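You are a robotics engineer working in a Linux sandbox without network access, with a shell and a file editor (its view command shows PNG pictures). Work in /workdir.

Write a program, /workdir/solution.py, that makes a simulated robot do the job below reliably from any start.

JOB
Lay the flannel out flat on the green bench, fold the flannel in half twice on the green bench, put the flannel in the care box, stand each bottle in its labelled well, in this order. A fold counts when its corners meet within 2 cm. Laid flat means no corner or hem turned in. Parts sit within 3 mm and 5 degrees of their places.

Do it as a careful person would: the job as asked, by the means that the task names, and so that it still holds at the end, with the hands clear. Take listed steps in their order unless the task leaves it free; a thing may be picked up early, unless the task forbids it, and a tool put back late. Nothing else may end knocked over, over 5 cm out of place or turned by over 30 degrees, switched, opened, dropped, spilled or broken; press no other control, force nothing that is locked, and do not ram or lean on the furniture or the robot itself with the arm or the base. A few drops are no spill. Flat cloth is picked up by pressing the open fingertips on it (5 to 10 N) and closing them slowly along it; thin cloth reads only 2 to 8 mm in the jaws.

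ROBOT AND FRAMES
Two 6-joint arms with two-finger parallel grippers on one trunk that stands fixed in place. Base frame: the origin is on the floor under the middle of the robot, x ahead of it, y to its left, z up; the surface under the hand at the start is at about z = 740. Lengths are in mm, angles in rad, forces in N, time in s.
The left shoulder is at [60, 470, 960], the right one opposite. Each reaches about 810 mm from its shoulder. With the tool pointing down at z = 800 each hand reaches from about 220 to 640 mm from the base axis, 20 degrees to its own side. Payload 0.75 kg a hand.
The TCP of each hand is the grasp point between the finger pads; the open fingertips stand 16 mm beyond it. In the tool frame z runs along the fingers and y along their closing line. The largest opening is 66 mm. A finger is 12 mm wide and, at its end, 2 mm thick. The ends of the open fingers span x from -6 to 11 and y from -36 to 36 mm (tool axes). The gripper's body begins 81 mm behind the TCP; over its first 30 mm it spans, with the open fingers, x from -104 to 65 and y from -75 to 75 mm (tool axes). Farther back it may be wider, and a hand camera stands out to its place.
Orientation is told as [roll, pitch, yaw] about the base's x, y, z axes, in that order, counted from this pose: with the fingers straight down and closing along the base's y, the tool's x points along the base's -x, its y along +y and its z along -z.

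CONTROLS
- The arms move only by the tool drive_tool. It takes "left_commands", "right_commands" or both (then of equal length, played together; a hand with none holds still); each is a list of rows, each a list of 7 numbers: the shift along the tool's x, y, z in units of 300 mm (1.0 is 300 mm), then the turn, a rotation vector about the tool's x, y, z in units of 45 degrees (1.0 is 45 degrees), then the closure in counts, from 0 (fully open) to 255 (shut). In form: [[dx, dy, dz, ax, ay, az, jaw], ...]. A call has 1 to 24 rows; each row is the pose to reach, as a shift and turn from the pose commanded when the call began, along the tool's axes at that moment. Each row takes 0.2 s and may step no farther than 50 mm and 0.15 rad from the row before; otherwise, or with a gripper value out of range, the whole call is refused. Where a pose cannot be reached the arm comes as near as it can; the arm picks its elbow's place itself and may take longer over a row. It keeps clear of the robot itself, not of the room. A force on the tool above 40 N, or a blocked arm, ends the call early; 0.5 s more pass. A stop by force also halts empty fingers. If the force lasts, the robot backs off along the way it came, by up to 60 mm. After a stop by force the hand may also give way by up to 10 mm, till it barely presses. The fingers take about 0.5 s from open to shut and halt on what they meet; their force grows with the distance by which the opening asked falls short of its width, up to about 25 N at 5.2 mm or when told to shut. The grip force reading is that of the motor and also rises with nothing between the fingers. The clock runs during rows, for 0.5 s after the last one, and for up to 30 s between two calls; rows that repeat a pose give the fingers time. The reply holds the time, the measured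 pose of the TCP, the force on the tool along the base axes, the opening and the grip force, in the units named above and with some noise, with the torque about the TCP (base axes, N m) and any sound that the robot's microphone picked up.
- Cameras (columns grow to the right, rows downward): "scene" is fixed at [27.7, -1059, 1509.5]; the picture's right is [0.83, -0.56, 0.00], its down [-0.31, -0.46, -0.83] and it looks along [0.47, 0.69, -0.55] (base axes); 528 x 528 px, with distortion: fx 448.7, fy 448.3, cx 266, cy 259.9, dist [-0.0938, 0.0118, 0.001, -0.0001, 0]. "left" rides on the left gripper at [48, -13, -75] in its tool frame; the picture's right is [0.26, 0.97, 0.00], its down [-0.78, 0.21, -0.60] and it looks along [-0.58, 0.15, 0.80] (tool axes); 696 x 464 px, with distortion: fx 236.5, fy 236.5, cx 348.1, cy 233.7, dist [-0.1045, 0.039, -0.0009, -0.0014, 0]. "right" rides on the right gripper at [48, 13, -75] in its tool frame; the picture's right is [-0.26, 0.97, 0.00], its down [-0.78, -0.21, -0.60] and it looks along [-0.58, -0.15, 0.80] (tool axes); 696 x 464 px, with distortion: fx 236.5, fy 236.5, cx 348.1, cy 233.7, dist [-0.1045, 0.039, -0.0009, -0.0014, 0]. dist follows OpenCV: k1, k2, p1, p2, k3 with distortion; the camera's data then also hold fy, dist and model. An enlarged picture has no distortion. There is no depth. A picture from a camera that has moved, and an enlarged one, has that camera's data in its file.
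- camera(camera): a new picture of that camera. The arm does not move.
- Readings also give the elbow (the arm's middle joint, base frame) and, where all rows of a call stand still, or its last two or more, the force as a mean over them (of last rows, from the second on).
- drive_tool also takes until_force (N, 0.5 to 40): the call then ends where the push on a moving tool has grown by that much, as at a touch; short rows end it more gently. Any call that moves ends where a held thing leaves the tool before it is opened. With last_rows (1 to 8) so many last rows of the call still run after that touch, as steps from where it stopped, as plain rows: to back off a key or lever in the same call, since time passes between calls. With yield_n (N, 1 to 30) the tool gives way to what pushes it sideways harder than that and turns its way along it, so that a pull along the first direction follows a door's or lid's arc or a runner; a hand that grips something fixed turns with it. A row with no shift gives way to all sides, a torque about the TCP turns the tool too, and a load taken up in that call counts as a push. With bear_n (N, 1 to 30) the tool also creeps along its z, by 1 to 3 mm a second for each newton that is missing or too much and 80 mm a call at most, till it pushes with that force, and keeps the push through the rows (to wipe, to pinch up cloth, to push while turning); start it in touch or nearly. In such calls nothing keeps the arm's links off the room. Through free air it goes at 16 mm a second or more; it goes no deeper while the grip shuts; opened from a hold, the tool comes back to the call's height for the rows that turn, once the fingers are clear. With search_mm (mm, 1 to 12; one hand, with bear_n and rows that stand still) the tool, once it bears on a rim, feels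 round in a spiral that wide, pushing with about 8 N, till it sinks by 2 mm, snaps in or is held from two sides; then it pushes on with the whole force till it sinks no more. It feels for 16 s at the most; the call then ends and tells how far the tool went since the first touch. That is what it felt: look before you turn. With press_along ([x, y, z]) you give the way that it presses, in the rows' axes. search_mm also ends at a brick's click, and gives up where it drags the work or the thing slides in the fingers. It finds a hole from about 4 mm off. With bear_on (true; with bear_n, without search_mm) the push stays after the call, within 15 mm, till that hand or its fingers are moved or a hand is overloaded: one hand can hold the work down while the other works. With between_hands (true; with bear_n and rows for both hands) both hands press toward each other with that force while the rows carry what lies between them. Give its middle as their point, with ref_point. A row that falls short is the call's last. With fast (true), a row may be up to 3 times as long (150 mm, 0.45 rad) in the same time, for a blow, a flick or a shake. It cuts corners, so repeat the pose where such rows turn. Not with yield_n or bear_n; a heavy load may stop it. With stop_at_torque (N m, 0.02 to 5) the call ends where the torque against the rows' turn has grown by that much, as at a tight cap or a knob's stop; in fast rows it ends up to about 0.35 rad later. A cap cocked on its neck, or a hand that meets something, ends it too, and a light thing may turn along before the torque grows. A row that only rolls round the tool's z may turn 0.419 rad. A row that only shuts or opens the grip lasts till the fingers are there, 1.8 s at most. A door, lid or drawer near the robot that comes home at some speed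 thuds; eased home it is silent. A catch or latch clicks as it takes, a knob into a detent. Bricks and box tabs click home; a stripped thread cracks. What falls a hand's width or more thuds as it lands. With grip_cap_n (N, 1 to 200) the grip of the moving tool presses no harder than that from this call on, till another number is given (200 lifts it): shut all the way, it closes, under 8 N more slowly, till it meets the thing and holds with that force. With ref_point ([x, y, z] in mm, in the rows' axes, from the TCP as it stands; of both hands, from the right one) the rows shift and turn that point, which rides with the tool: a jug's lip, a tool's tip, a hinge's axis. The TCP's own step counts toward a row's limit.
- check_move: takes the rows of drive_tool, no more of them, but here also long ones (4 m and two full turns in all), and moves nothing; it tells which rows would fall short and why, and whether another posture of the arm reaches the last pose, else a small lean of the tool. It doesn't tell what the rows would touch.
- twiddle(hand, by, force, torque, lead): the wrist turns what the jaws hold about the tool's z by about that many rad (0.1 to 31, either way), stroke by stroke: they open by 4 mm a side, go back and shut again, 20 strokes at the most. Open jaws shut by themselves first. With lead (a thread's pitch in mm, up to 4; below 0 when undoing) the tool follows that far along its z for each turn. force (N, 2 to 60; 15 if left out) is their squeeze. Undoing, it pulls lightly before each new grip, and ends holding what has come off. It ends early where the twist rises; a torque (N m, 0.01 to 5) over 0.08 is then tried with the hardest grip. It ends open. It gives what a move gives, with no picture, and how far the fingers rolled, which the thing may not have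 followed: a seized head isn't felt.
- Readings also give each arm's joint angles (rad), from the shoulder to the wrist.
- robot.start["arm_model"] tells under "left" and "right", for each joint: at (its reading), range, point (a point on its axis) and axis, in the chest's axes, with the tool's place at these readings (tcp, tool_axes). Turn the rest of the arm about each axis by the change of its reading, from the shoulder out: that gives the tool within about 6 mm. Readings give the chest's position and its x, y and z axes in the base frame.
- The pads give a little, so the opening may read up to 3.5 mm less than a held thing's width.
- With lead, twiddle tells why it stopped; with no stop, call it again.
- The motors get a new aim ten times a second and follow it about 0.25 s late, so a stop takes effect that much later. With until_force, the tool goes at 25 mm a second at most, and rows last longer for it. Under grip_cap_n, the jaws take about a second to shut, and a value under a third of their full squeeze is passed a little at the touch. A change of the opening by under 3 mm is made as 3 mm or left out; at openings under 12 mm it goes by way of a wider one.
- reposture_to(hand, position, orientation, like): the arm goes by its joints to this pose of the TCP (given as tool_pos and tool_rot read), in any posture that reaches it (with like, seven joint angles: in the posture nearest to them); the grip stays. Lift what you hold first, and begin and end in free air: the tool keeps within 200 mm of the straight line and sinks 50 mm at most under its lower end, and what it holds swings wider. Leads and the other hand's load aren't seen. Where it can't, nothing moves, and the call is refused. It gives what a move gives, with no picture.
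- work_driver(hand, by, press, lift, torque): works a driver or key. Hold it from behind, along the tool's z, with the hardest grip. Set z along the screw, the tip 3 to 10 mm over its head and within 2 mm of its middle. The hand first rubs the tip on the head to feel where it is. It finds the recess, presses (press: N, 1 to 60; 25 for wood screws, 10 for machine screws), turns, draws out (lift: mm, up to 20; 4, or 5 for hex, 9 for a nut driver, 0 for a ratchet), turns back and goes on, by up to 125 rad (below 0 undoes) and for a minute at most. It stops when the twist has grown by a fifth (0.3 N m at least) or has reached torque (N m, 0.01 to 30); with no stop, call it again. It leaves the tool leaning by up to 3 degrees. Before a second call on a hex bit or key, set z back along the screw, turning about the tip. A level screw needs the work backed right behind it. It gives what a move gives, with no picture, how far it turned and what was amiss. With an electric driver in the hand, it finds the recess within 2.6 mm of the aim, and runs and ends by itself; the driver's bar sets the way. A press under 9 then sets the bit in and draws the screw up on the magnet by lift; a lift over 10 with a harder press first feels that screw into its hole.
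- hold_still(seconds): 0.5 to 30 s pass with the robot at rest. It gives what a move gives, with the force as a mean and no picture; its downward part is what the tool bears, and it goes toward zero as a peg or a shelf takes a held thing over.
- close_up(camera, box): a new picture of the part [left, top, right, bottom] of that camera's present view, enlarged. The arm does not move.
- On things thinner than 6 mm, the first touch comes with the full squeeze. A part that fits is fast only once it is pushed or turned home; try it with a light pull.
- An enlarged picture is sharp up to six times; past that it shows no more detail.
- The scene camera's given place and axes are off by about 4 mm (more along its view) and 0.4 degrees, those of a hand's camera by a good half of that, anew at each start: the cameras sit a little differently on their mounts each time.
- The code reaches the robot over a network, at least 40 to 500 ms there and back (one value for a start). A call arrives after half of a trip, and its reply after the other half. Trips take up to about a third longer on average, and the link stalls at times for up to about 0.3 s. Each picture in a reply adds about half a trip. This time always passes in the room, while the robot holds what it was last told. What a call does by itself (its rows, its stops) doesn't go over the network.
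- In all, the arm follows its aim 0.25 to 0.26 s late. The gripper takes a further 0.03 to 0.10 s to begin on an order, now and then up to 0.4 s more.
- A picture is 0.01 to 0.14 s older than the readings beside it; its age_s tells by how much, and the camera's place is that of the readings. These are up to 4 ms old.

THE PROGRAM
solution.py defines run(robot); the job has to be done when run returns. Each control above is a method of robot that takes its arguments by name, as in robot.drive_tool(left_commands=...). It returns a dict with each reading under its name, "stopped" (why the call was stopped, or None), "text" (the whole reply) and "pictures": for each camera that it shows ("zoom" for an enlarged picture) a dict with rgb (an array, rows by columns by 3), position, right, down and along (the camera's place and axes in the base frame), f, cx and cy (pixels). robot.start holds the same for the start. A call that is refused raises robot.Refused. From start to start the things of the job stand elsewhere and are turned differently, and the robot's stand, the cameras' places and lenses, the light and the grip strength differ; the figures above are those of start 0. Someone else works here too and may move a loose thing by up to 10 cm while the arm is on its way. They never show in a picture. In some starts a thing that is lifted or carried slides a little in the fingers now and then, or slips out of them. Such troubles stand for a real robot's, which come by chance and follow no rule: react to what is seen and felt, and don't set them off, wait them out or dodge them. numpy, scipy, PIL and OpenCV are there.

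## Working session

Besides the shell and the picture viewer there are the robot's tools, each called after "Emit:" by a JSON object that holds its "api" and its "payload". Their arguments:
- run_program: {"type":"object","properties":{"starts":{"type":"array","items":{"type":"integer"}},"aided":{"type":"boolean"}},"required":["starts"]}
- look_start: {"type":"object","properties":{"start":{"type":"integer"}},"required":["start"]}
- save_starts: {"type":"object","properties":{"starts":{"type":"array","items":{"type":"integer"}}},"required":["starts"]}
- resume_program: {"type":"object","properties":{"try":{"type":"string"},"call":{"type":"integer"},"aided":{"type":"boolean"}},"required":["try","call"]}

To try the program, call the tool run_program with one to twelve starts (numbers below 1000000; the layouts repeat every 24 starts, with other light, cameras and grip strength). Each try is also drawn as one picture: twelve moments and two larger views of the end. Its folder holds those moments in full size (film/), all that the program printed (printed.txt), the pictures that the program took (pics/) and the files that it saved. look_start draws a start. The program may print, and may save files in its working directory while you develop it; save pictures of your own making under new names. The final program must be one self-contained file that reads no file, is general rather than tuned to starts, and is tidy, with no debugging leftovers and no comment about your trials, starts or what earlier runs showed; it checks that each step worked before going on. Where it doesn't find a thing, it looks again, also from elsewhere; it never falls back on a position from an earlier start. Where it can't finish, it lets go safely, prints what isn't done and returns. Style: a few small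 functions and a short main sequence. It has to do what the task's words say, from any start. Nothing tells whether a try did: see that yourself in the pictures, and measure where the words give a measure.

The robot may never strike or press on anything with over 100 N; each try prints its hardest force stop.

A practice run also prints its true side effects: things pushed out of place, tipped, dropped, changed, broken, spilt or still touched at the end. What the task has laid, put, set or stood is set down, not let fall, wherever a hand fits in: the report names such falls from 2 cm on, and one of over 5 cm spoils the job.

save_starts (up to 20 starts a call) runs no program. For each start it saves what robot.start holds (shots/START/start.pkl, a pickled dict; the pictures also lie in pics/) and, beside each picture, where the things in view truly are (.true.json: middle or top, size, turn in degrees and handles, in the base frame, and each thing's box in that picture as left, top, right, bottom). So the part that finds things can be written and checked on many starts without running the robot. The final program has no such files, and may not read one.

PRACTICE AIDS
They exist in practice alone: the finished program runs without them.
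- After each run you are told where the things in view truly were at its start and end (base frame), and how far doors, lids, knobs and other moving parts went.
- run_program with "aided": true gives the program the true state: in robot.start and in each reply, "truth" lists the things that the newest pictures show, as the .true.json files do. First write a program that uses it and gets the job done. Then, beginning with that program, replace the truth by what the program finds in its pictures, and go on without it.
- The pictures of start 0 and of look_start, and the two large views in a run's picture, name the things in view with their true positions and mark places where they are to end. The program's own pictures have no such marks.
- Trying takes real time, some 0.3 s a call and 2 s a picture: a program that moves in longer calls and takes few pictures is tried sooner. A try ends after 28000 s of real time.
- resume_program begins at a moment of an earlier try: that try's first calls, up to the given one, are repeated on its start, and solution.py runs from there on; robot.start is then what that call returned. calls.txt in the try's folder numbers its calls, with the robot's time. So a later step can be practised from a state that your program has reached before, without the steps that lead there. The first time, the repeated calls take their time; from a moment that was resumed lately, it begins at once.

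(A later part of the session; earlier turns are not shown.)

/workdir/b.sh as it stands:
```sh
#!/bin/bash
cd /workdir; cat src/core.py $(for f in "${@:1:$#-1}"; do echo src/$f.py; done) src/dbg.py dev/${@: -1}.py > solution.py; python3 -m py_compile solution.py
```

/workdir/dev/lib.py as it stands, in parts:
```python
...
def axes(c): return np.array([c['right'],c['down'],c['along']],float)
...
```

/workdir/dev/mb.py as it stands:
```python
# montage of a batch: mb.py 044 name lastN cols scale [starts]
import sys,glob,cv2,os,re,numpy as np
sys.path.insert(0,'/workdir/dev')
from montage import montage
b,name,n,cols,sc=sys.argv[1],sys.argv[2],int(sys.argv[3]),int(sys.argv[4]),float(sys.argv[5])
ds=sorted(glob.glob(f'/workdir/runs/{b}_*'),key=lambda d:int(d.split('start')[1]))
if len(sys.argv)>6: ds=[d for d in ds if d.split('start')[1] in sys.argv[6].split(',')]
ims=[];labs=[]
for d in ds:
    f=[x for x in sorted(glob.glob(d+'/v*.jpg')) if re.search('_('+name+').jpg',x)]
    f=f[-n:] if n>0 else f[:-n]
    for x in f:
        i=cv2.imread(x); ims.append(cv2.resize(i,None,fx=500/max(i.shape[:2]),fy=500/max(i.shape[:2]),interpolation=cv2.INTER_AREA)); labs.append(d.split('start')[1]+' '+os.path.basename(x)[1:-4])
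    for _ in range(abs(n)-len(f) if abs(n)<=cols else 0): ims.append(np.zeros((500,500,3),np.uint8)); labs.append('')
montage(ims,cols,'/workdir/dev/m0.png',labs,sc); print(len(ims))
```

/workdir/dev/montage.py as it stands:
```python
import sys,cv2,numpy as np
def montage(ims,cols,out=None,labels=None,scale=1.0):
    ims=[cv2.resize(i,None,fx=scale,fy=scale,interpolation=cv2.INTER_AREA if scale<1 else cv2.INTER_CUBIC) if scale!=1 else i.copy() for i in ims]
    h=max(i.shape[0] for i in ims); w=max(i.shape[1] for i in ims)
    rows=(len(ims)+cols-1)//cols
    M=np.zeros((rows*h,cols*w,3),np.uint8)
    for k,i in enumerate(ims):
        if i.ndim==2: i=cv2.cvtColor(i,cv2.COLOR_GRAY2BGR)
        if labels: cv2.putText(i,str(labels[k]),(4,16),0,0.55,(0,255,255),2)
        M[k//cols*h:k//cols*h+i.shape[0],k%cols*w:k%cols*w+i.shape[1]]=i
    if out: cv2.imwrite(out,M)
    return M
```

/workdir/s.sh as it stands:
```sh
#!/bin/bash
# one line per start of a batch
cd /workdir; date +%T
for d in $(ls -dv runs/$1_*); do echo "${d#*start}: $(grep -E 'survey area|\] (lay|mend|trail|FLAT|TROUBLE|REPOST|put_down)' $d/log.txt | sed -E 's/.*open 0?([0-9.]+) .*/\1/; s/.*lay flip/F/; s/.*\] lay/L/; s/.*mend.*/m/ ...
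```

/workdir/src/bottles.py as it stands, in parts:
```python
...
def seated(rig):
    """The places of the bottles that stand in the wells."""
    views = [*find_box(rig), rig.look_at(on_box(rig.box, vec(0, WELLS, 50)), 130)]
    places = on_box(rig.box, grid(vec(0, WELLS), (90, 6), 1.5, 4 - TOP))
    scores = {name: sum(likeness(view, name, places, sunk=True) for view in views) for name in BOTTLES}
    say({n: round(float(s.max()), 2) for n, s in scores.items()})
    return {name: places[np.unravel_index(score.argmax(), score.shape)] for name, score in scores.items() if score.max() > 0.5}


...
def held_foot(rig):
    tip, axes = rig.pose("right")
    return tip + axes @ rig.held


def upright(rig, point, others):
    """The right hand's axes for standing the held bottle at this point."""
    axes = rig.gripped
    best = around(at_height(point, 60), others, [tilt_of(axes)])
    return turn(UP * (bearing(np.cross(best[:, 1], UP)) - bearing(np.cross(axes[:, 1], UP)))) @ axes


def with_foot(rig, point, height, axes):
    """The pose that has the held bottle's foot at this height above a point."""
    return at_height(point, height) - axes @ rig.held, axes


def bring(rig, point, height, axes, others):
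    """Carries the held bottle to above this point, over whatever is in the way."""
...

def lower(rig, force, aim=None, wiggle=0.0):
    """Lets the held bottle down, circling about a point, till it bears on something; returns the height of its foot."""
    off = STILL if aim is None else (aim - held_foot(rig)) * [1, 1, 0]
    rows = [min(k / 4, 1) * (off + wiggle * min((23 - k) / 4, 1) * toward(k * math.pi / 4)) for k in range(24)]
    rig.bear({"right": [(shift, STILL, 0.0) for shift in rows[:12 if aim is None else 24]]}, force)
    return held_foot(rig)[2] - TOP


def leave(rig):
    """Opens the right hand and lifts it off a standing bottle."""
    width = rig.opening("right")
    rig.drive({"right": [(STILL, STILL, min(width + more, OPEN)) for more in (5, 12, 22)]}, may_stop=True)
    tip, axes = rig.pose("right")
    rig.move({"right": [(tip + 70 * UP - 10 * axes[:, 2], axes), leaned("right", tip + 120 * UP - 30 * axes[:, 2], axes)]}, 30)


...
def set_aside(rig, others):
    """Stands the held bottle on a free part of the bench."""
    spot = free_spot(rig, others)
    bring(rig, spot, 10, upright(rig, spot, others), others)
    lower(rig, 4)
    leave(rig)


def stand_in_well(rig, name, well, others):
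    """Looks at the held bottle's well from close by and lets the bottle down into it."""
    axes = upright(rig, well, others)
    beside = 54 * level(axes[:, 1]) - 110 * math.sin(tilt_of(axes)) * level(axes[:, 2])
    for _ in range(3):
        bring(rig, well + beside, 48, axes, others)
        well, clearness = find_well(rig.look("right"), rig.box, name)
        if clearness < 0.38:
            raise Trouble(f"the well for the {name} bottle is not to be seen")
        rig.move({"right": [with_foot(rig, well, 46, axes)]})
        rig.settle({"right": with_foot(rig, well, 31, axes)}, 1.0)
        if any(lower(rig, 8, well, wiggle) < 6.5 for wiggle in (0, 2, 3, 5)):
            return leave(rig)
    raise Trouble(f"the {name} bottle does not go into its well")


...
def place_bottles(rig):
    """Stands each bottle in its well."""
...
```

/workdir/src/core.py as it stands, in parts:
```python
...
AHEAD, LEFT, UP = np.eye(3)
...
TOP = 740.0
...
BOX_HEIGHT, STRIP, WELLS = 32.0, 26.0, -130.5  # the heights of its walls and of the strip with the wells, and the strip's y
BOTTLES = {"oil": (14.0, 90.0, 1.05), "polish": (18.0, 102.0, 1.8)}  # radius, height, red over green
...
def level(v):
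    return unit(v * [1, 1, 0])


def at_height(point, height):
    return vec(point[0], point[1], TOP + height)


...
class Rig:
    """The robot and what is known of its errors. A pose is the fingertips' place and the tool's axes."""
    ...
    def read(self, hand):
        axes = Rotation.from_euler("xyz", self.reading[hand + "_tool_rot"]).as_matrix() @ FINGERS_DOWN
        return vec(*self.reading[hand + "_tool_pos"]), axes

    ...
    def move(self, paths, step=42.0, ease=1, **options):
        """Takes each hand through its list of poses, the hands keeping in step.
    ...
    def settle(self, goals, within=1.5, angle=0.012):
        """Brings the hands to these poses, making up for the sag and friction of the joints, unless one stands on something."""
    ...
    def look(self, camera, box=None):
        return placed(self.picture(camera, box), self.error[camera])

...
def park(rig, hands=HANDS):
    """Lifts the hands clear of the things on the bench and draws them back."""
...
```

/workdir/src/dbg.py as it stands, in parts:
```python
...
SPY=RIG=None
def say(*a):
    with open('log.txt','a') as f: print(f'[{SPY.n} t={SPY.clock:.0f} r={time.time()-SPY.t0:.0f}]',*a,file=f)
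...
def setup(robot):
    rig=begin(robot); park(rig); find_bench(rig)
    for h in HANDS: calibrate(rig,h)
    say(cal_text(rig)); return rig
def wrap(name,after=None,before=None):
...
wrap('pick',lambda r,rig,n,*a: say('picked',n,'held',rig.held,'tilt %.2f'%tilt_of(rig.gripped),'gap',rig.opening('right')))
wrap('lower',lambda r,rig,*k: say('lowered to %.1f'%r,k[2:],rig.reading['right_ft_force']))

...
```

```bash
cd /workdir; sed -n '/put_down/,$p' runs/067_start33/log.txt | tail -22 | cut -c1-200; grep -B3 -A3 'held thing left' runs/067*/log.txt | cut -c1-170 | head -50
```

```text
[340 t=707 r=1528] TROUBLE a move was refused: row 1 steps farther than a row can; nothing moved
[341 t=707 r=1530] trouble [[570, -59, 750], [349, -55, 745], [335, 206, 777], [300, -39, 750]] open 0.45 top 779.0 [52, 221, 249, 263, 271, 355]
[341 t=707 r=1530] put_down [0.7, 4.1]
[342 t=710 r=1533] WRIST left [0.747, 0.312, 0.0, 2.365, -3.026, 0.047, 3.03] [340.5, 211.9, 784.9]
[343 t=712 r=1536] WRIST left [0.747, 0.314, 0.0, 2.363, -3.007, 0.056, 3.011] [341.7, 211.2, 784.8]
[344 t=713 r=1537] WRIST left [0.742, -0.031, 0.0, 2.372, -3.061, -0.291, 3.063] [324.5, 220.9, 878.7]
[347 t=716 r=1541] box [ 395.7 -113. ] 0.196 [399.0, -165.0, 746.0]
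[348 t=716 r=1542] {'oil': 0.0, 'polish': 0.0}
[354 t=723 r=1549] bottles {'oil': ([740.0, -334.0], 6), 'polish': ([656.0, -454.0], 9)}
[357 t=727 r=1552] well polish [  85.4 -145.3   26. ] clear 0.09
[359 t=732 r=1555] fit polish err [ 3.1 -0.6] moved [-5.8  3.7] contrast 0.97 True
[361 t=734 r=1557] fit polish err [ 3.4 -0.4] moved [0.3 0.2] contrast 0.98 True
[367 t=742 r=1563] fit polish err [ 5.  -0.4] moved [1.5 1. ] contrast 1.00 False
[367 t=742 r=1563] picked polish held [ 8.9  0.3 48.1] tilt 0.16 gap 34.3
[370 t=747 r=1573] well polish [ -30.6 -128.4   26. ] clear 0.13
[370 t=747 r=1573] TROUBLE the well for the polish bottle is not to be seen
[371 t=751 r=1579] TEXT right joints allow a turn about the tool's z of: [2.967, -2.967] | heard: thud
[373 t=756 r=1583] lowered to 4.0 () [-4.5, 0.7, 6.2]
[378 t=764 r=1590] TROUBLE the care box is not to be seen
[379 t=767 r=1591] WRIST left [0.714, -0.14, 0.0, 2.365, -3.002, -0.407, 3.051] [319.8, 230.4, 909.2]
[379 t=767 r=1591] TEXT left hand out of reach, approached as far as the arm can: row 2 (row 2: joint 4, 6 at its end (1 is at the shoulder); short by 22.0 mm and 0.087 rad) | left joints allow a turn
[380 t=767 r=1592] end [[480, -47, 771], [277, 9, 710], [268, 280, 717], [267, 28, 674]] open 0.36 top 777.0 [42, 219, 246, 256, 271, 393]
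runs/067_start28/log.txt-[167 t=298 r=547] survey area 76579 sides [253. 287. 297. 318.] miss [ 8. 56.  7. 12.] bulk [0.0, 0.0, 0.0, 0.07] [[631, 161, 741], [355, 96, 756
runs/067_start28/log.txt-[167 t=298 r=548] pair [([352.0, 97.0], 'true', 'end', 0.0, 'c1'), ([419.0, -200.0], 'true', 'end', 0.0, 'c2')]
runs/067_start28/log.txt-[172 t=312 r=569] pinch True 38 [('l', [359.0, 82.0], 2.2, 'd', 10)]
runs/067_start28/log.txt:[177 t=323 r=594] STOP stopped in row 21 (right hand): the held thing left the tool; the commanded pose is now the measured one
runs/067_start28/log.txt-[178 t=324 r=598] pinch True 38 [('r', [400.0, -169.0], 1.9, 'd', 7)]
runs/067_start28/log.txt-[178 t=324 r=598] lay
runs/067_start28/log.txt:[179 t=327 r=602] STOP stopped in row 4 (right hand): the held thing left the tool; the commanded pose is now the measured one
runs/067_start28/log.txt:[179 t=327 r=602] TROUBLE stopped in row 4 (right hand): the held thing left the tool; the commanded pose is now the measured one
runs/067_start28/log.txt-[179 t=327 r=602] put_down [2.2, 0.0]
runs/067_start28/log.txt-[186 t=335 r=616] survey area 76210 sides [284. 291. 290. 294.] miss [14. 67.  7. 20.] bulk [0.03, 0.0, 0.0, 0.09] [[611, 164, 741], [363, 90, 75
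runs/067_start28/log.txt-[186 t=335 r=616] pair [([604.0, 166.0], 'true', 'end', 0.45, 'c0'), ([595.0, -130.0], 'no', 'end', 0.5, 'c3')]
--
runs/067_start28/log.txt-[218 t=401 r=747] survey area 75508 sides [265. 268. 295. 311.] miss [18. 46. 22. 21.] bulk [0.08, 0.0, 0.08, 0.04] [[623, 116, 747], [359, 65, 7
runs/067_start28/log.txt-[218 t=401 r=747] pair [([355.0, 70.0], 'true', 'end', 0.0, 'c1'), ([425.0, -206.0], 'true', 'end', 0.0, 'c2')]
runs/067_start28/log.txt-[223 t=415 r=766] pinch True 38 [('l', [364.0, 53.0], 3.0, 'd', 10)]
runs/067_start28/log.txt:[228 t=426 r=793] STOP stopped in row 21 (right hand): the held thing left the tool; the commanded pose is now the measured one
runs/067_start28/log.txt-[229 t=427 r=797] pinch False 38 [('r', [418.0, -184.0], 0.0, 'd', 3)]
runs/067_start28/log.txt-[236 t=442 r=859] pinch True 52 [('r', [416.0, -175.0], 5.5, 'd', 8)]
runs/067_start28/log.txt-[236 t=442 r=859] lay
--
runs/067_start33/log.txt-[111 t=180 r=232] survey area 15140 sides [152. 140. 131. 141.] miss [ 3.  3. 19. 55.] bulk [0.15, 0.32, 0.13, 0.03] [[452, 159, 741], [452, 258,
runs/067_start33/log.txt-[111 t=180 r=232] pair [([437.0, 254.0], 'no', 'end', 0.0, 'c1'), ([388.0, 62.0], 'no', 'end', 0.65, 'c0')]
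runs/067_start33/log.txt-[116 t=195 r=256] pinch True 38 [('l', [439.0, 232.0], 4.1, 'd', 23)]
runs/067_start33/log.txt:[122 t=209 r=299] STOP stopped in row 20 (right hand): the held thing left the tool; the commanded pose is now the measured one
runs/067_start33/log.txt-[123 t=211 r=308] pinch True 38 [('r', [421.0, 29.0], 2.0, 'd', 63)]
runs/067_start33/log.txt-[123 t=211 r=308] lay
runs/067_start33/log.txt-[124 t=215 r=326] stretch from 173
--
runs/067_start33/log.txt-[143 t=258 r=450] trail left
runs/067_start33/log.txt-[152 t=280 r=521] survey area 5533 sides [ 39. 120.  58.  60.] miss [ 61. 100.   3.   2.] bulk [0.0, 0.0, 0.09, 0.16] [[471, 135, 747], [431, 162
runs/067_start33/log.txt-[152 t=280 r=521] pair None
runs/067_start33/log.txt:[157 t=296 r=549] STOP stopped in row 20 (left hand): the held thing left the tool; the commanded pose is now the measured one
runs/067_start33/log.txt-[158 t=302 r=569] pinch True 38 [('l', [422.0, 55.0], 2.4, 'd', 26)]
runs/067_start33/log.txt-[158 t=302 r=569] trail left
runs/067_start33/log.txt-[171 t=329 r=624] survey area 16099 sides [733. 845.  71. 184.] miss [ 17. 685.   8.   3.] bulk [0.05, 0.0, 0.07, 0.0] [[514, 322, 741], [365, 17
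runs/067_start33/log.txt-[171 t=329 r=624] pair None
runs/067_start33/log.txt-[176 t=343 r=642] pinch True 38 [('l', [515.0, 295.0], 2.7, 'd', 6)]
runs/067_start33/log.txt-[176 t=343 r=642] trail left
runs/067_start33/log.txt:[177 t=347 r=652] STOP stopped in row 11 (left hand): the held thing left the tool; the commanded pose is now the measured one
runs/067_start33/log.txt:[177 t=347 r=652] TROUBLE stopped in row 11 (left hand): the held thing left the tool; the commanded pose is now the measured one
runs/067_start33/log.txt-[177 t=347 r=652] put_down [0.0, 66.0]
runs/067_start33/log.txt-[186 t=356 r=665] survey area 7524 sides [ 28. 201. 155. 172.] miss [ 8. 13. 71. 11.] bulk [0.03, 0.14, 0.0, 0.26] [[526, 291, 741], [363, 170, 7
runs/067_start33/log.txt-[186 t=356 r=665] pair None
--
runs/067_start41/log.txt-[293 t=536 r=1218] stretched to 212 [2.2, 2.2] [12.7, -9.7, 3.2] [14.1, 10.9, 3.5]
runs/067_start41/log.txt-[301 t=555 r=1310] survey area 89674 sides [287. 315. 288. 310.] miss [26.  3. 12.  7.] bulk [0.02, 0.01, 0.22, 0.0] [[276, 138, 752], [559, 142,
runs/067_start41/log.txt-[302 t=555 r=1312] FLAT [[276, 138, 752], [559, 142, 758], [560, -168, 748], [306, -141, 741]] open 0.94 top 761.0 [256, 281, 283, 310, 380, 418]
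runs/067_start41/log.txt:[313 t=573 r=1340] STOP stopped in row 20 (right hand): the held thing left the tool; the commanded pose is now the measured one
runs/067_start41/log.txt-[314 t=575 r=1344] pinch True 44 [('l', [424.0, 136.0], 2.0, 'd', 123), ('r', [424.0, -149.0], 2.8, 'd', 113)]
runs/067_start41/log.txt-[323 t=588 r=1382] fold1 [[443, 180, 741], [441, 176, 762], [435, -137, 755], [432, -129, 751]] open 0.45 top 780.0 [9, 21, 305, 309, 313, 317]
```

```bash
cd /workdir; python3 - <<'E'
s=open('src/bottles.py').read()
a=s.index('def lower('); b=s.index('def leave(')
s=s[:a]+'''def lower(rig, point, axes):
    """Lets the held bottle down on a point by small steps till it bears on something; returns the height of its foot."""
    heights = [held_foot(rig)[2] - TOP]
    while len(heights) < 5 or heights[-5] - heights[-1] > 2.5:
        aim = point if heights[-1] > STRIP - 6 else held_foot(rig)
        rig.move({"right": [with_foot(rig, aim, heights[-1] - 2.5, axes)]})
        heights.append(held_foot(rig)[2] - TOP)
    return heights[-1]


'''+s[b:]
s=s.replace('''    bring(rig, spot, 10, upright(rig, spot, others), others)
    lower(rig, 4)
''','''    axes = upright(rig, spot, others)
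    bring(rig, spot, 10, axes, others)
    if lower(rig, spot, axes) > 5:
        lower(rig, spot, axes)
''')
s=s.replace('''    for _ in range(3):
        bring(rig, well + beside''','''    for off in (0, 1.5, -1.5):
        bring(rig, well + beside''')
s=s.replace('''        rig.move({"right": [with_foot(rig, well, 46, axes)]})
        rig.settle({"right": with_foot(rig, well, 31, axes)}, 1.0)
        if any(lower(rig, 8, well, wiggle) < 6.5 for wiggle in (0, 2, 3, 5)):
''','''        aim = well + off * np.cross(UP, level(axes[:, 1]))
        rig.move({"right": [with_foot(rig, aim, 46, axes)]})
        rig.settle({"right": with_foot(rig, aim, 36, axes)}, 1.0)
        if lower(rig, aim, axes) < 14:
''')
s=s.replace("    say({n: round(float(s.max()), 2) for n, s in scores.items()})\n","")
open('src/bottles.py','w').write(s)
s=open('src/dbg.py').read()
s=s.replace("""wrap('lower',lambda r,rig,*k: say('lowered to %.1f'%r,k[2:],rig.reading['right_ft_force']))""","""wrap('lower',lambda r,rig,p,a: say('lowered to %.1f'%r,'off',(held_foot(rig)-p)[:2],rig.reading['right_ft_force']))
wrap('seated',lambda r,rig: say('seated',list(r)))""")
open('src/dbg.py','w').write(s)
E
cat > dev/b3.py <<'E'
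_mv=Rig.move
def _m(s,paths,*a,**k):
    r=_mv(s,paths,*a,**k)
    if TRACE: TRACE[1].append(((held_foot(s)-at_height(TRACE[0],0))).round(1).tolist())
    return r
Rig.move=_m; TRACE=None
_lo=lower
def lower(rig,p,a):
    global TRACE
    TRACE=p,[]
    try: return _lo(rig,p,a)
    finally:
        t=TRACE[1]; TRACE=None; rig.look('right'); say('TRACE',t[:9],len(t),[SPY.truth[n+' bottle']['tilt'] for n in BOTTLES])
def run(robot):
    rig=setup(robot)
    try: place_bottles(rig); say('BOTTLES')
    except Trouble: pass
    park(rig)
E
./b.sh cloth bottles fold b3
```

```text
(no output)
```

Emit:
{"api": "run_program", "payload": {"starts": [40,41,42,25], "aided": true}}

```text
start 40: the program ran to its end; ended at 504 s after 441 calls; force stops 4, the hardest at 40 N; side effects: none; picture: runs/081_start40/film.png
truly, at the start (base frame, mm): flannel middle [432.0, 366.0, 761.0], its own corners [[471.0, 359.0, 741.0], [432.0, 270.0, 745.0], [371.0, 322.0, 747.0], [386.0, 498.0, 741.0]], 23% lying open; green bench top [498.0, 20.0, 740.0], turned -90.0 degrees; care box top [368.0, -244.0, 744.0], turned -90.0 degrees; polish bottle middle [532.0, -155.0, 791.0], turned -52.0 degrees; oil bottle middle [616.0, -323.0, 785.0], turned 44.0 degrees; saddle middle [408.0, -780.0, 747.0], turned -95.0 degrees; saddle middle [458.0, -780.0, 747.0], turned -91.0 degrees; height wheel middle [363.0, -845.0, 744.0], turned -90.0 degrees; saddle middle [508.0, -780.0, 747.0], turned -87.0 degrees; tailpiece middle [473.0, -835.0, 747.0], turned -92.0 degrees; saddle middle [558.0, -780.0, 747.0], turned -83.0 degrees; bridge bar middle [473.0, -895.0, 745.0], turned -88.0 degrees; wooden thumb rest middle [578.0, -865.0, 748.0], turned -90.0 degrees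; black knurled knob middle [633.0, -840.0, 749.0], turned -90.0 degrees
truly, at the end (base frame, mm): flannel middle [432.0, 366.0, 761.0], its own corners [[471.0, 359.0, 741.0], [432.0, 270.0, 745.0], [371.0, 322.0, 747.0], [386.0, 498.0, 741.0]], 23% lying open; green bench top [498.0, 20.0, 740.0], turned -90.0 degrees; care box top [372.0, -249.0, 744.0], turned -89.0 degrees; polish bottle middle [323.0, -381.0, 795.0], turned -65.0 degrees; oil bottle middle [433.0, -378.0, 789.0], turned 43.0 degrees; care box middle [373.0, -275.0, 756.0], turned -89.0 degrees; blue plug middle [416.0, 690.0, 747.0], turned -90.0 degrees; blue lead middle [299.0, 750.0, 743.0]

start 41: the program ran to its end; ended at 306 s after 284 calls; force stops 1, the hardest at 40 N; side effects: none; picture: runs/081_start41/film.png
truly, at the start (base frame, mm): flannel middle [385.0, 196.0, 764.0], its own corners [[425.0, 187.0, 741.0], [365.0, 105.0, 741.0], [322.0, 176.0, 741.0], [371.0, 345.0, 755.0]], 22% lying open; green bench top [498.0, -80.0, 740.0], turned -90.0 degrees; care box top [368.0, -344.0, 744.0], turned -90.0 degrees; polish bottle middle [663.0, -259.0, 791.0], turned -25.0 degrees; oil bottle middle [545.0, -346.0, 785.0], turned -8.0 degrees; saddle middle [408.0, -880.0, 747.0], turned -95.0 degrees; height wheel middle [363.0, -945.0, 744.0], turned -90.0 degrees; saddle middle [458.0, -880.0, 747.0], turned -91.0 degrees; saddle middle [508.0, -880.0, 747.0], turned -87.0 degrees; tailpiece middle [473.0, -935.0, 747.0], turned -92.0 degrees; saddle middle [558.0, -880.0, 747.0], turned -83.0 degrees; bridge bar middle [473.0, -995.0, 745.0], turned -88.0 degrees
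truly, at the end (base frame, mm): flannel middle [385.0, 196.0, 764.0], its own corners [[425.0, 187.0, 741.0], [365.0, 105.0, 741.0], [322.0, 176.0, 741.0], [371.0, 345.0, 755.0]], 22% lying open; green bench top [498.0, -80.0, 740.0], turned -90.0 degrees; care box top [370.0, -346.0, 744.0], turned -90.0 degrees; polish bottle middle [319.0, -477.0, 795.0], turned -44.0 degrees; oil bottle middle [429.0, -476.0, 789.0], turned -24.0 degrees; blue lead middle [299.0, 650.0, 743.0]; care box middle [370.0, -372.0, 756.0], turned -90.0 degrees; blue plug middle [416.0, 590.0, 747.0], turned -90.0 degrees

start 42: the program ran to its end; ended at 222 s after 207 calls; force stops 0; side effects: none; picture: runs/081_start42/film.png
truly, at the start (base frame, mm): flannel middle [461.0, 294.0, 762.0], its own corners [[525.0, 290.0, 741.0], [500.0, 189.0, 743.0], [392.0, 263.0, 745.0], [476.0, 431.0, 741.0]], 25% lying open; green bench top [598.0, 20.0, 740.0], turned -90.0 degrees; care box top [468.0, -244.0, 744.0], turned -90.0 degrees; polish bottle middle [680.0, -195.0, 791.0], turned -58.0 degrees; oil bottle middle [502.0, -76.0, 785.0], turned -84.0 degrees; saddle middle [508.0, -780.0, 747.0], turned -95.0 degrees; height wheel middle [463.0, -845.0, 744.0], turned -90.0 degrees; saddle middle [558.0, -780.0, 747.0], turned -91.0 degrees; tailpiece middle [573.0, -835.0, 747.0], turned -92.0 degrees; saddle middle [608.0, -780.0, 747.0], turned -87.0 degrees; bridge bar middle [573.0, -895.0, 745.0], turned -88.0 degrees; saddle middle [658.0, -780.0, 747.0], turned -83.0 degrees; wooden thumb rest middle [678.0, -865.0, 748.0], turned -90.0 degrees
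truly, at the end (base frame, mm): flannel middle [461.0, 294.0, 762.0], its own corners [[525.0, 290.0, 741.0], [500.0, 189.0, 743.0], [392.0, 263.0, 745.0], [476.0, 431.0, 741.0]], 25% lying open; green bench top [598.0, 20.0, 740.0], turned -90.0 degrees; care box top [474.0, -244.0, 744.0], turned -89.0 degrees; polish bottle middle [426.0, -375.0, 795.0], turned -68.0 degrees; oil bottle middle [535.0, -373.0, 789.0], turned -113.0 degrees; blue lead middle [399.0, 750.0, 743.0]; care box middle [474.0, -270.0, 756.0], turned -89.0 degrees; blue plug middle [516.0, 690.0, 747.0], turned -90.0 degrees

start 25: the program ran to its end; ended at 285 s after 324 calls; force stops 2, the hardest at 40 N; side effects: none; picture: runs/081_start25/film.png
truly, at the start (base frame, mm): flannel middle [423.0, 139.0, 761.0], its own corners [[462.0, 102.0, 741.0], [398.0, 39.0, 748.0], [372.0, 92.0, 751.0], [474.0, 277.0, 744.0]], 28% lying open; green bench top [498.0, -80.0, 740.0], turned -90.0 degrees; care box top [368.0, -344.0, 744.0], turned -90.0 degrees; polish bottle middle [543.0, -327.0, 791.0], turned -174.0 degrees; oil bottle middle [656.0, -238.0, 785.0], turned -60.0 degrees; care box middle [368.0, -370.0, 756.0], turned -90.0 degrees
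truly, at the end (base frame, mm): flannel middle [423.0, 139.0, 761.0], its own corners [[462.0, 102.0, 741.0], [398.0, 39.0, 748.0], [372.0, 92.0, 751.0], [474.0, 277.0, 744.0]], 28% lying open; green bench top [498.0, -80.0, 740.0], turned -90.0 degrees; care box top [370.0, -347.0, 744.0], turned -90.0 degrees; polish bottle middle [319.0, -478.0, 795.0], turned 167.0 degrees; oil bottle middle [429.0, -478.0, 789.0], turned -82.0 degrees; blue lead middle [299.0, 650.0, 743.0]; care box middle [370.0, -373.0, 756.0], turned -90.0 degrees; blue plug middle [416.0, 590.0, 747.0], turned -90.0 degrees
```

```bash
cd /workdir; for s in 25 40 41 42; do echo == $s; grep -E 'TRACE|picked|TROUBLE|lowered|BOTTLES' runs/081_start$s/log.txt | cut -c1-250 | sed 's/^\[[^]]*\] //; s/array//g; s/, / /g' | head -16; done
```

```text
== 25
picked polish held [ 0.1  1.6 49.5] tilt 0.00 gap 34.4
TROUBLE stopped in row 1 (right hand): the force on the tool passed its limit at 40 N (the readings are from after the stop); the commanded pose is now the measured one
TRACE [[1.1 0.1 33.9] [2.3 -0.4 32.8] [1.4 -0.2 30.9] [-0.5 -0.3 28.2] [-0.7 -0.3 25.3] [-0.1 -0.0 23.2] [0.4 -0.1 20.5] [-0.5 1.6 17.9] [-0.1 1.3 16.0]] 14 [0 1]
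lowered to 5.4 off [3.5 0.9] [-11.9 -2.0 16.2]
TRACE [[0.9 0.6 6.0] [0.9 0.5 5.9] [1.0 0.5 5.9] [1.9 0.7 5.7] [3.5 0.9 5.4]] 5 [0 0]
lowered to 5.3 off [8.4 1.7] [-15.0 -0.5 24.9]
TRACE [[5.5 1.2 5.5] [6.3 1.3 5.2] [7.0 1.4 5.1] [8.4 1.7 5.3]] 4 [0 1]
picked polish held [ 1.1  1.6 50.4] tilt 0.00 gap 34.4
TROUBLE stopped in row 1 (right hand): the force on the tool passed its limit at 40 N (the readings are from after the stop); the commanded pose is now the measured one
TRACE [[-1.3 -0.3 32.8] [-1.4 0.5 29.9] [2.2 -0.5 27.7] [1.0 -0.5 25.9] [-0.1 0.2 23.2] [-0.1 0.2 22.8] [-0.8 0.5 18.2] [-0.8 0.5 15.6] [-0.5 0.1 13.8]] 16 [0 1]
lowered to 4.3 off [7.9 1.3] [-11.4 -0.2 12.7]
TRACE [[2.0 1.2 7.2] [2.1 1.2 5.1] [3.0 1.3 4.8] [3.5 1.3 4.6] [6.1 1.2 4.5] [7.9 1.3 4.3]] 6 [0 1]
picked polish held [ 0.3  1.6 49.9] tilt 0.00 gap 34.4
lowered to 2.7 off [ 1.8 -1.4] [-17.6 0.2 35.4]
TRACE [[-0.7 -0.6 33.4] [1.9 -0.2 32.0] [3.8 -0.0 30.4] [0.6 0.0 28.3] [-0.3 0.3 26.0] [-0.6 1.1 23.3] [-0.8 0.6 20.5] [-1.0 -0.9 17.7] [-0.3 -0.8 15.0]] 17 [0 0]
picked oil held [18.   0.9 31.2] tilt 0.40 gap 26.3
== 40
picked polish held [-0.5  1.2 44. ] tilt 0.03 gap 34.3
TROUBLE stopped in row 1 (right hand): the force on the tool passed its limit at 40 N (the readings are from after the stop); the commanded pose is now the measured one
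TRACE [[-0.5 0.3 34.9] [2.2 1.0 34.6] [1.5 -1.3 31.9] [-0.1 0.2 30.6] [-0.2 0.4 28.5] [0.5 0.9 25.1] [-0.3 0.4 23.0] [0.4 -0.4 19.9] [0.5 -0.5 17.9]] 17 [0 0]
lowered to 11.3 off [ 3.4 -1.3] [-12.0 -0.5 0.1]
TRACE [[0.5 -1.0 8.0] [-0.1 0.0 7.9] [1.8 -0.6 10.5] [3.4 -1.3 11.3]] 4 [0 1]
lowered to -0.8 off [8.3 0.4] [-12.2 -0.8 13.7]
TRACE [[2.2 -1.1 9.1] [3.6 -0.4 7.9] [2.7 -0.4 5.1] [5.6 0.5 4.4] [3.8 0.6 0.2] [3.9 0.6 -0.2] [5.4 0.1 -0.4] [6.5 0.1 -0.4] [8.3 0.4 -0.8]] 9 [0 0]
picked polish held [-0.1  1.6 49.3] tilt 0.00 gap 34.6
TROUBLE stopped in row 1 (right hand): the force on the tool passed its limit at 40 N (the readings are from after the stop); the commanded pose is now the measured one
TRACE [[2.4 -0.2 35.0] [3.6 2.0 34.7] [1.0 0.9 32.8] [-0.4 0.3 31.1] [-0.4 -0.0 28.0] [-2.0 -2.2 24.5] [-1.2 -0.6 23.4] [-0.2 0.2 19.1] [1.4 1.0 17.5]] 17 [0 1]
lowered to -0.3 off [ 1.  -3.1] [-12.0 -0.7 14.8]
TRACE [[-0.8 -2.7 8.5] [-0.6 -2.4 5.3] [-0.8 -1.4 1.8] [-0.3 -2.8 0.5] [-0.4 -3.3 -0.2] [-0.2 -3.4 -0.3] [1.0 -3.1 -0.3]] 7 [0 1]
picked polish held [-2.   1.7 47.4] tilt 0.01 gap 34.3
TROUBLE stopped in row 1 (right hand): the force on the tool passed its limit at 40 N (the readings are from after the stop); the commanded pose is now the measured one
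TRACE [[0.9 1.7 34.3] [0.6 0.3 32.8] [2.1 0.2 30.8] [3.5 0.7 29.0] [0.6 -0.2 26.2] [-1.8 -0.8 24.3] [-2.0 -0.7 21.1] [-0.3 0.3 18.4] [0.1 0.7 16.9]] 17 [0 0]
lowered to -0.5 off [ 1.1 -0.4] [-10.7 -0.5 14.9]
== 41
picked oil held [-0.6  0.2 35.7] tilt 0.01 gap 26.5
lowered to 2.5 off [ 2.  -0.1] [-15.3 0.1 30.7]
TRACE [[-2.1 1.7 32.1] [2.0 1.0 30.9] [1.0 -0.0 29.1] [0.5 -0.0 26.4] [0.6 -0.1 25.0] [-0.4 -0.3 22.9] [-0.2 -0.2 22.4] [-0.3 -0.2 22.0] [-0.2 0.1 15.2]] 18 [1 0]
picked polish held [28.9 -0.5 42.3] tilt 0.44 gap 34.8
lowered to 11.3 off [ 0.2 -1.2] [-9.3 0.1 1.7]
TRACE [[0.6 -0.7 11.2] [0.8 0.2 11.3] [-0.3 -1.1 11.1] [0.2 -1.2 11.3]] 4 [0 0]
lowered to -0.6 off [ 8.1 -0.4] [-8.8 -0.9 12.2]
TRACE [[0.7 -0.9 7.7] [2.9 -0.6 6.7] [2.4 -0.8 3.7] [2.8 0.1 1.2] [7.8 0.3 3.0] [5.1 -0.4 -0.6] [6.2 -0.4 -0.6] [8.1 -0.4 -0.6]] 8 [0 0]
picked polish held [-1.6  0.1 48.3] tilt 0.00 gap 34.8
TROUBLE stopped in row 1 (right hand): the force on the tool passed its limit at 40 N (the readings are from after the stop); the commanded pose is now the measured one
TRACE [[-1.1 -0.3 33.3] [-1.4 0.0 31.4] [1.3 0.8 29.7] [-0.1 -0.3 27.0] [0.3 -0.3 24.6] [-0.6 -0.1 23.1] [-0.9 0.2 19.4] [-1.0 0.0 15.8] [-0.8 0.1 13.6]] 16 [0 1]
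lowered to 14.3 off [ 3.7 -0.4] [-12.3 -0.1 0.2]
TRACE [[1.7 0.3 10.3] [1.9 0.3 10.5] [2.5 -0.1 12.7] [3.7 -0.4 14.3]] 4 [0 1]
lowered to -0.7 off [8.2 0.2] [-6.5 -0.1 7.3]
TRACE [[4.6 -0.0 12.6] [3.7 0.2 9.6] [7.5 0.3 9.1] [6.4 0.6 6.4] [4.9 -0.2 1.8] [7.4 0.3 -0.2] [7.4 0.7 -0.6] [7.4 0.5 -0.7] [8.2 0.2 -0.7]] 9 [0 1]
picked polish held [-2.6  0.3 46.1] tilt 0.01 gap 34.5
== 42
picked oil held [ 9.3  0.7 35.5] tilt 0.20 gap 26.3
lowered to 3.3 off [5.6 1.4] [-10.0 -2.2 15.6]
TRACE [[1.8 0.6 36.0] [3.8 1.3 35.7] [0.6 2.5 32.7] [-0.5 1.4 31.6] [-2.8 -2.0 26.8] [0.3 -2.0 24.4] [-1.4 -0.1 20.6] [1.7 0.5 19.1] [0.3 0.8 15.6]] 18 [0 0]
picked polish held [43.1  0.6 36. ] tilt 0.69 gap 34.6
lowered to 10.3 off [ 0.1 -1.1] [-6.5 -1.1 -0.6]
TRACE [[1.4 -0.4 10.8] [-1.2 -1.3 9.4] [0.9 -1.0 10.7] [0.1 -1.1 10.3]] 4 [0 1]
lowered to -1.7 off [ 7.5 -1.1] [-12.2 -1.0 8.1]
TRACE [[0.1 -0.0 10.6] [0.0 -0.0 8.0] [0.3 -0.2 6.2] [0.1 -0.4 3.5] [0.3 -0.6 1.5] [1.0 -1.1 -0.3] [1.8 -1.6 -1.6] [3.3 -1.3 -1.5] [5.7 -0.8 -1.7]] 10 [0 0]
picked polish held [ 7.7  1.  44.7] tilt 0.19 gap 34.6
lowered to 3.7 off [ 4.3 -0.2] [-16.0 -5.5 22.7]
TRACE [[1.3 -0.1 34.7] [5.5 0.0 34.5] [2.9 0.4 33.2] [-2.2 0.4 30.1] [-4.0 0.4 25.7] [-2.5 -0.3 21.3] [2.8 -0.3 21.0] [2.9 -0.8 18.8] [1.2 -0.8 15.0]] 17 [0 0]
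BOTTLES
```

```bash
cd /workdir; python3 - <<'E'
s=open('src/bottles.py').read()
a=s.index('def lower('); b=s.index('def leave(')
s=s[:a]+'''def lower(rig, point, floor, axes):
    """Lets the held bottle down on a point by small steps till it bears on something; returns how far it is above the floor."""
    height = held_foot(rig)[2] - TOP
    for _ in range(30):
        rig.move({"right": [with_foot(rig, point if height > STRIP - 6 else held_foot(rig), height - 2.5, axes)]})
        before, height = height, held_foot(rig)[2] - TOP
        if height < floor + 0.5 or before - height < 1.2 and rig.reading["right_ft_force"][2] > 10:
            break
    return height - floor


'''+s[b:]
s=s.replace('''    if lower(rig, spot, axes) > 5:
        lower(rig, spot, axes)
''','''    lower(rig, spot, 0, axes)
''')
s=s.replace("if lower(rig, aim, axes) < 14:","if lower(rig, aim, 4, axes) < 11:")
open('src/bottles.py','w').write(s)
s=open('src/dbg.py').read()
s=s.replace("wrap('lower',lambda r,rig,p,a:","wrap('lower',lambda r,rig,p,f,a:")
open('src/dbg.py','w').write(s)
E
python3 dev/mb.py 067 'survey' -10 10 0.36 28,31,36,40,41,42,24
```

```text
70
```

View /workdir/dev/m0.png

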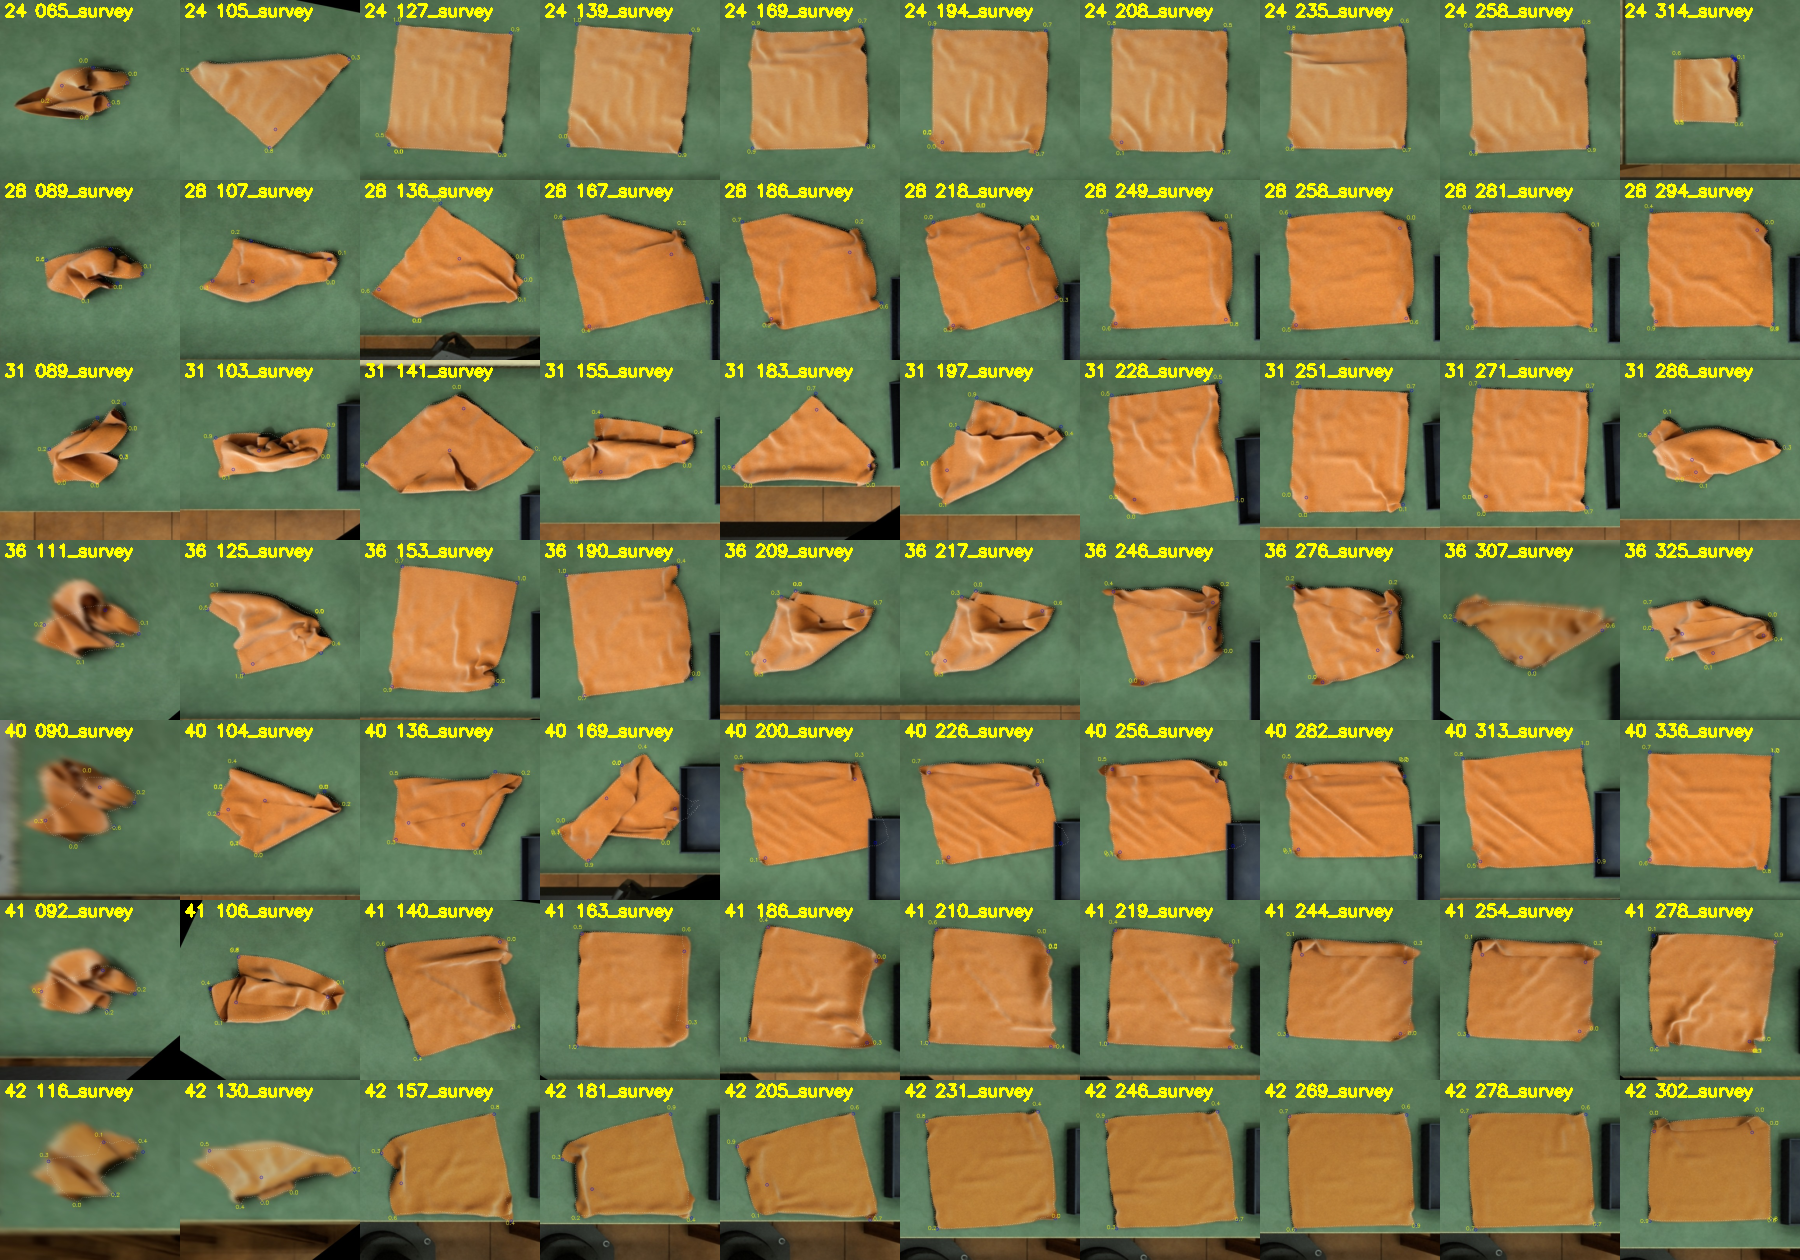

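```bash
cd /workdir; for b in $(ls runs | cut -d_ -f1 | sort -u); do n=$(ls -d runs/${b}_* | wc -l); [ $n -ge 6 ] && [ $b \> 039 ] && { echo "-- $b"; ./s.sh $b | tail -n +2; }; done 2>/dev/null | cut -c1-110 | tail -62; head -30 dev/g1[0-2].py dev/g[1-9].py | grep -v '^$' | cut -c1-150 | head -5; cat dev/ears.py | head -30
```

```text
2: .24 .42 .46 .98 FLAT 
3: .24 .52 .93 .97 .99 .98 .94 ! .97 
4: .24 t .38 ! p .38 ! p .38 ! p .38 ! p .38 ! p .38 ! p ! .38 
5: .28 t .37 .54 .75 .77 .78 .83 ! .82 
6: .23 t .41 .63 .99 .99 1.0 1.0 ! .98 
8: .24 t .64 .98 .96 1.0 FLAT 
9: .25 t .58 .63 .98 FLAT 
10: .24 t .51 ! p .52 ! p .54 ! p ! ! ! ! ! ! ! ! 
11: .22 t .37 .51 .81 .91 .95 .94 ! .96 
13: .23 t .41 .51 .98 1.0 .98 FLAT 
-- 047
0: .17 t .35 L .77 L .96 m .97 m .97 F .9 L 1.0 m 1.0 m .99 L .99 m ! 1.0 
1: .28 L .52 L .97 FLAT 
3: .24 L .49 L .97 L .97 m 1.0 FLAT 
4: .24 t .39 L .87 L .95 m .98 m .98 F .89 L .85 L .62 L .83 L .86 F ! .81 
5: .28 t .39 L .47 ! p .48 L .86 L .98 m 1.0 m .99 FLAT 
6: .23 t .41 L .59 L .97 m .98 m .97 L .97 F .96 L .89 L .91 F .76 L ! .68 
9: .25 t .5 L .68 L .9 L .95 m .95 m .9 F .8 L .95 m .98 m .99 L ! .96 
10: .24 t .58 L .7 L .89 L .95 m .97 m .97 F .98 m .98 m .91 t .37 L ! .72 
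11: .22 t .37 L .48 L .47 t .37 ! p .38 L .46 L .79 L .71 F .57 L .76 L ! .77 
14: .23 t .52 L .69 L .98 m .99 FLAT 
19: .22 t .27 L .57 ! p .56 L .82 L .95 m .97 m .88 F .9 L .98 m 1.0 m ! .99 
21: .23 t .45 L .89 L .99 m .97 m .91 t .45 L .98 m .99 L .96 m .98 m ! .97 
-- 054
0: .17 t .53 L .58 L .98 FLAT 
2: .24 L .48 L .78 L .81 ! p .84 ! p .83 ! p .84 ! p ! 
4: .24 t .48 L .7 L .8 L .96 L .98 ! 
5: .28 t .35 L .47 L .66 L .73 L .96 L 1.0 ! 
6: .23 t .37 L .67 L .87 L .95 L .96 ! 
8: .24 t .34 L .7 L .74 L .87 L .86 L .92 L ! 
9: .25 t .43 L .48 L .92 L .98 ! 
10: .24 t .5 L .59 L .89 L .89 L .86 L .79 L ! 
11: .22 t .45 L .49 L .84 L .86 L .92 L .91 ! 
13: .23 t .58 L .68 L .94 L .98 ! 
19: .22 t .27 L .78 L .53 L .49 L .48 L .5 L ! 
21: .23 t .38 L .6 L .94 L .93 ! 
-- 057
0: .17 t .25 L .51 L ! p .5 L .71 L .47 t .37 L .47 L .57 L .91 L ! 
2: .24 t .27 t .33 L .51 L .97 m .97 L .97 m .98 F .86 m .86 L ! 
4: .24 t .29 L .35 L .69 L .51 L .47 t .35 L .44 L .92 L .92 F ! 
5: .28 t .41 L .67 L .95 L .97 FLAT 
6: .23 t .25 t .17 t .36 L .38 L .75 L .94 L .98 FLAT 
8: .24 t .35 L .28 t .22 t .4 L .77 L .94 L .9 t .42 .42 ! p ! 
9: .25 t .34 L .3 t .32 t ! p .32 L .32 L .36 t .28 t .36 L .42 L ! 
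10: .24 t .36 L .56 L .58 L .53 t .35 L .5 L .91 L .97 m .98 F ! 
11: .22 t .44 L .52 L .83 L .8 L .52 t .28 L .63 L .47 L .44 t ! 
13: .23 t .26 L .53 L .64 L .46 t .41 L .48 L .55 L .55 L .39 t ! 
19: .22 t .21 t .28 t .26 t .29 L .54 L .57 L .61 L .93 m .92 L ! 
21: .23 t .35 L ! p t .29 t .36 L .35 L .37 t .27 t .33 L .5 ! p .47 L ! 
-- 067
24: .17 L .56 L .98 m .97 L .96 L .96 m m .97 L .96 L .99 .99 .26 .27 
25: .28 L .51 L .99 .99 ! p ! 
26: .24 L .52 L .98 m .98 .98 .26 .26 
28: .24 t .37 L .67 L .82 L ! p .82 L .81 L .94 m .95 L .97 m .96 F .83 .83 ! p 
31: .26 t .28 L .73 t .39 L .52 t .5 L .92 L .96 m m .96 t .35 m .35 .35 ! p 
33: .25 t .39 L .4 t .27 t .42 t ! p .41 t .52 L .49 L .47 L .44 ! p .44 .44 .44 ! p ! ! 
36: .24 t .44 L .93 L .95 t .43 .43 L .61 L .6 L .44 t .38 L .5 .5 ! p 
37: .23 t .37 L .55 L .93 L .98 .98 ! p 
40: .23 t .43 L .52 L .47 L .8 L .79 L .78 L .79 L .95 L .95 L .95 .95 .27 .27 ! ! 
41: .22 t .42 L .78 L .83 L .86 L .93 m .96 F .85 m .84 L .93 L .94 .94 .26 .26 ! ! 
42: .25 t .37 L .74 L .71 L .77 L .95 m m m .95 L .97 m .96 F .87 .87 .87 .33 .31 ! p ! 
44: .3 L .51 L .99 .99 .26 .26 
==> dev/g10.py <==
def sweep(rig, hand, corner, way, depth, roll, force=4):
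    start=corner-depth*way
    axes=best_axes(hand,start+30*way,bearing(way)+math.pi/2)
    axes=turn(roll*np.cross(way,UP))@axes
import sys,glob,re,ast,numpy as np
for d in sorted(glob.glob('/workdir/runs/'+sys.argv[1]+'_*')):
    if len(sys.argv)>2 and d.split('start')[1] not in sys.argv[2].split(','): continue
    out=[];own=None;n=0
    for l in open(d+'/log.txt'):
        if 'survey area' in l:
            own=np.array(ast.literal_eval(re.search(r'\[\[.*\]\]',l).group(0))); op=float(re.search(r'open ([\d.]+)',l).group(1))
            if op>.85:
                n+=1; D=np.linalg.norm(own[:,None]-own,axis=-1); r=np.linalg.norm((own-own.mean(0))[:,:2],axis=1)
                out.append(f'<{op} r{(r-215).round().astype(int).tolist()} z{(own[:,2]-741).tolist()}>')
                if n>1: break
            else: out.append(f'<{op}>')
        m=re.search(r"pinch True (\d+) \[\('(.)', \[([-\d.]+), ([-\d.]+)\], ([\d.]+)",l)
        if m:
            p=np.array([float(m.group(3)),float(m.group(4))]); dd=np.linalg.norm(own[:,:2]-p,axis=1); out.append(f'{m.group(2)}{dd.argmin()}:{dd.min():.0f}')
    print(d.split('/')[-1],' '.join(out))
```

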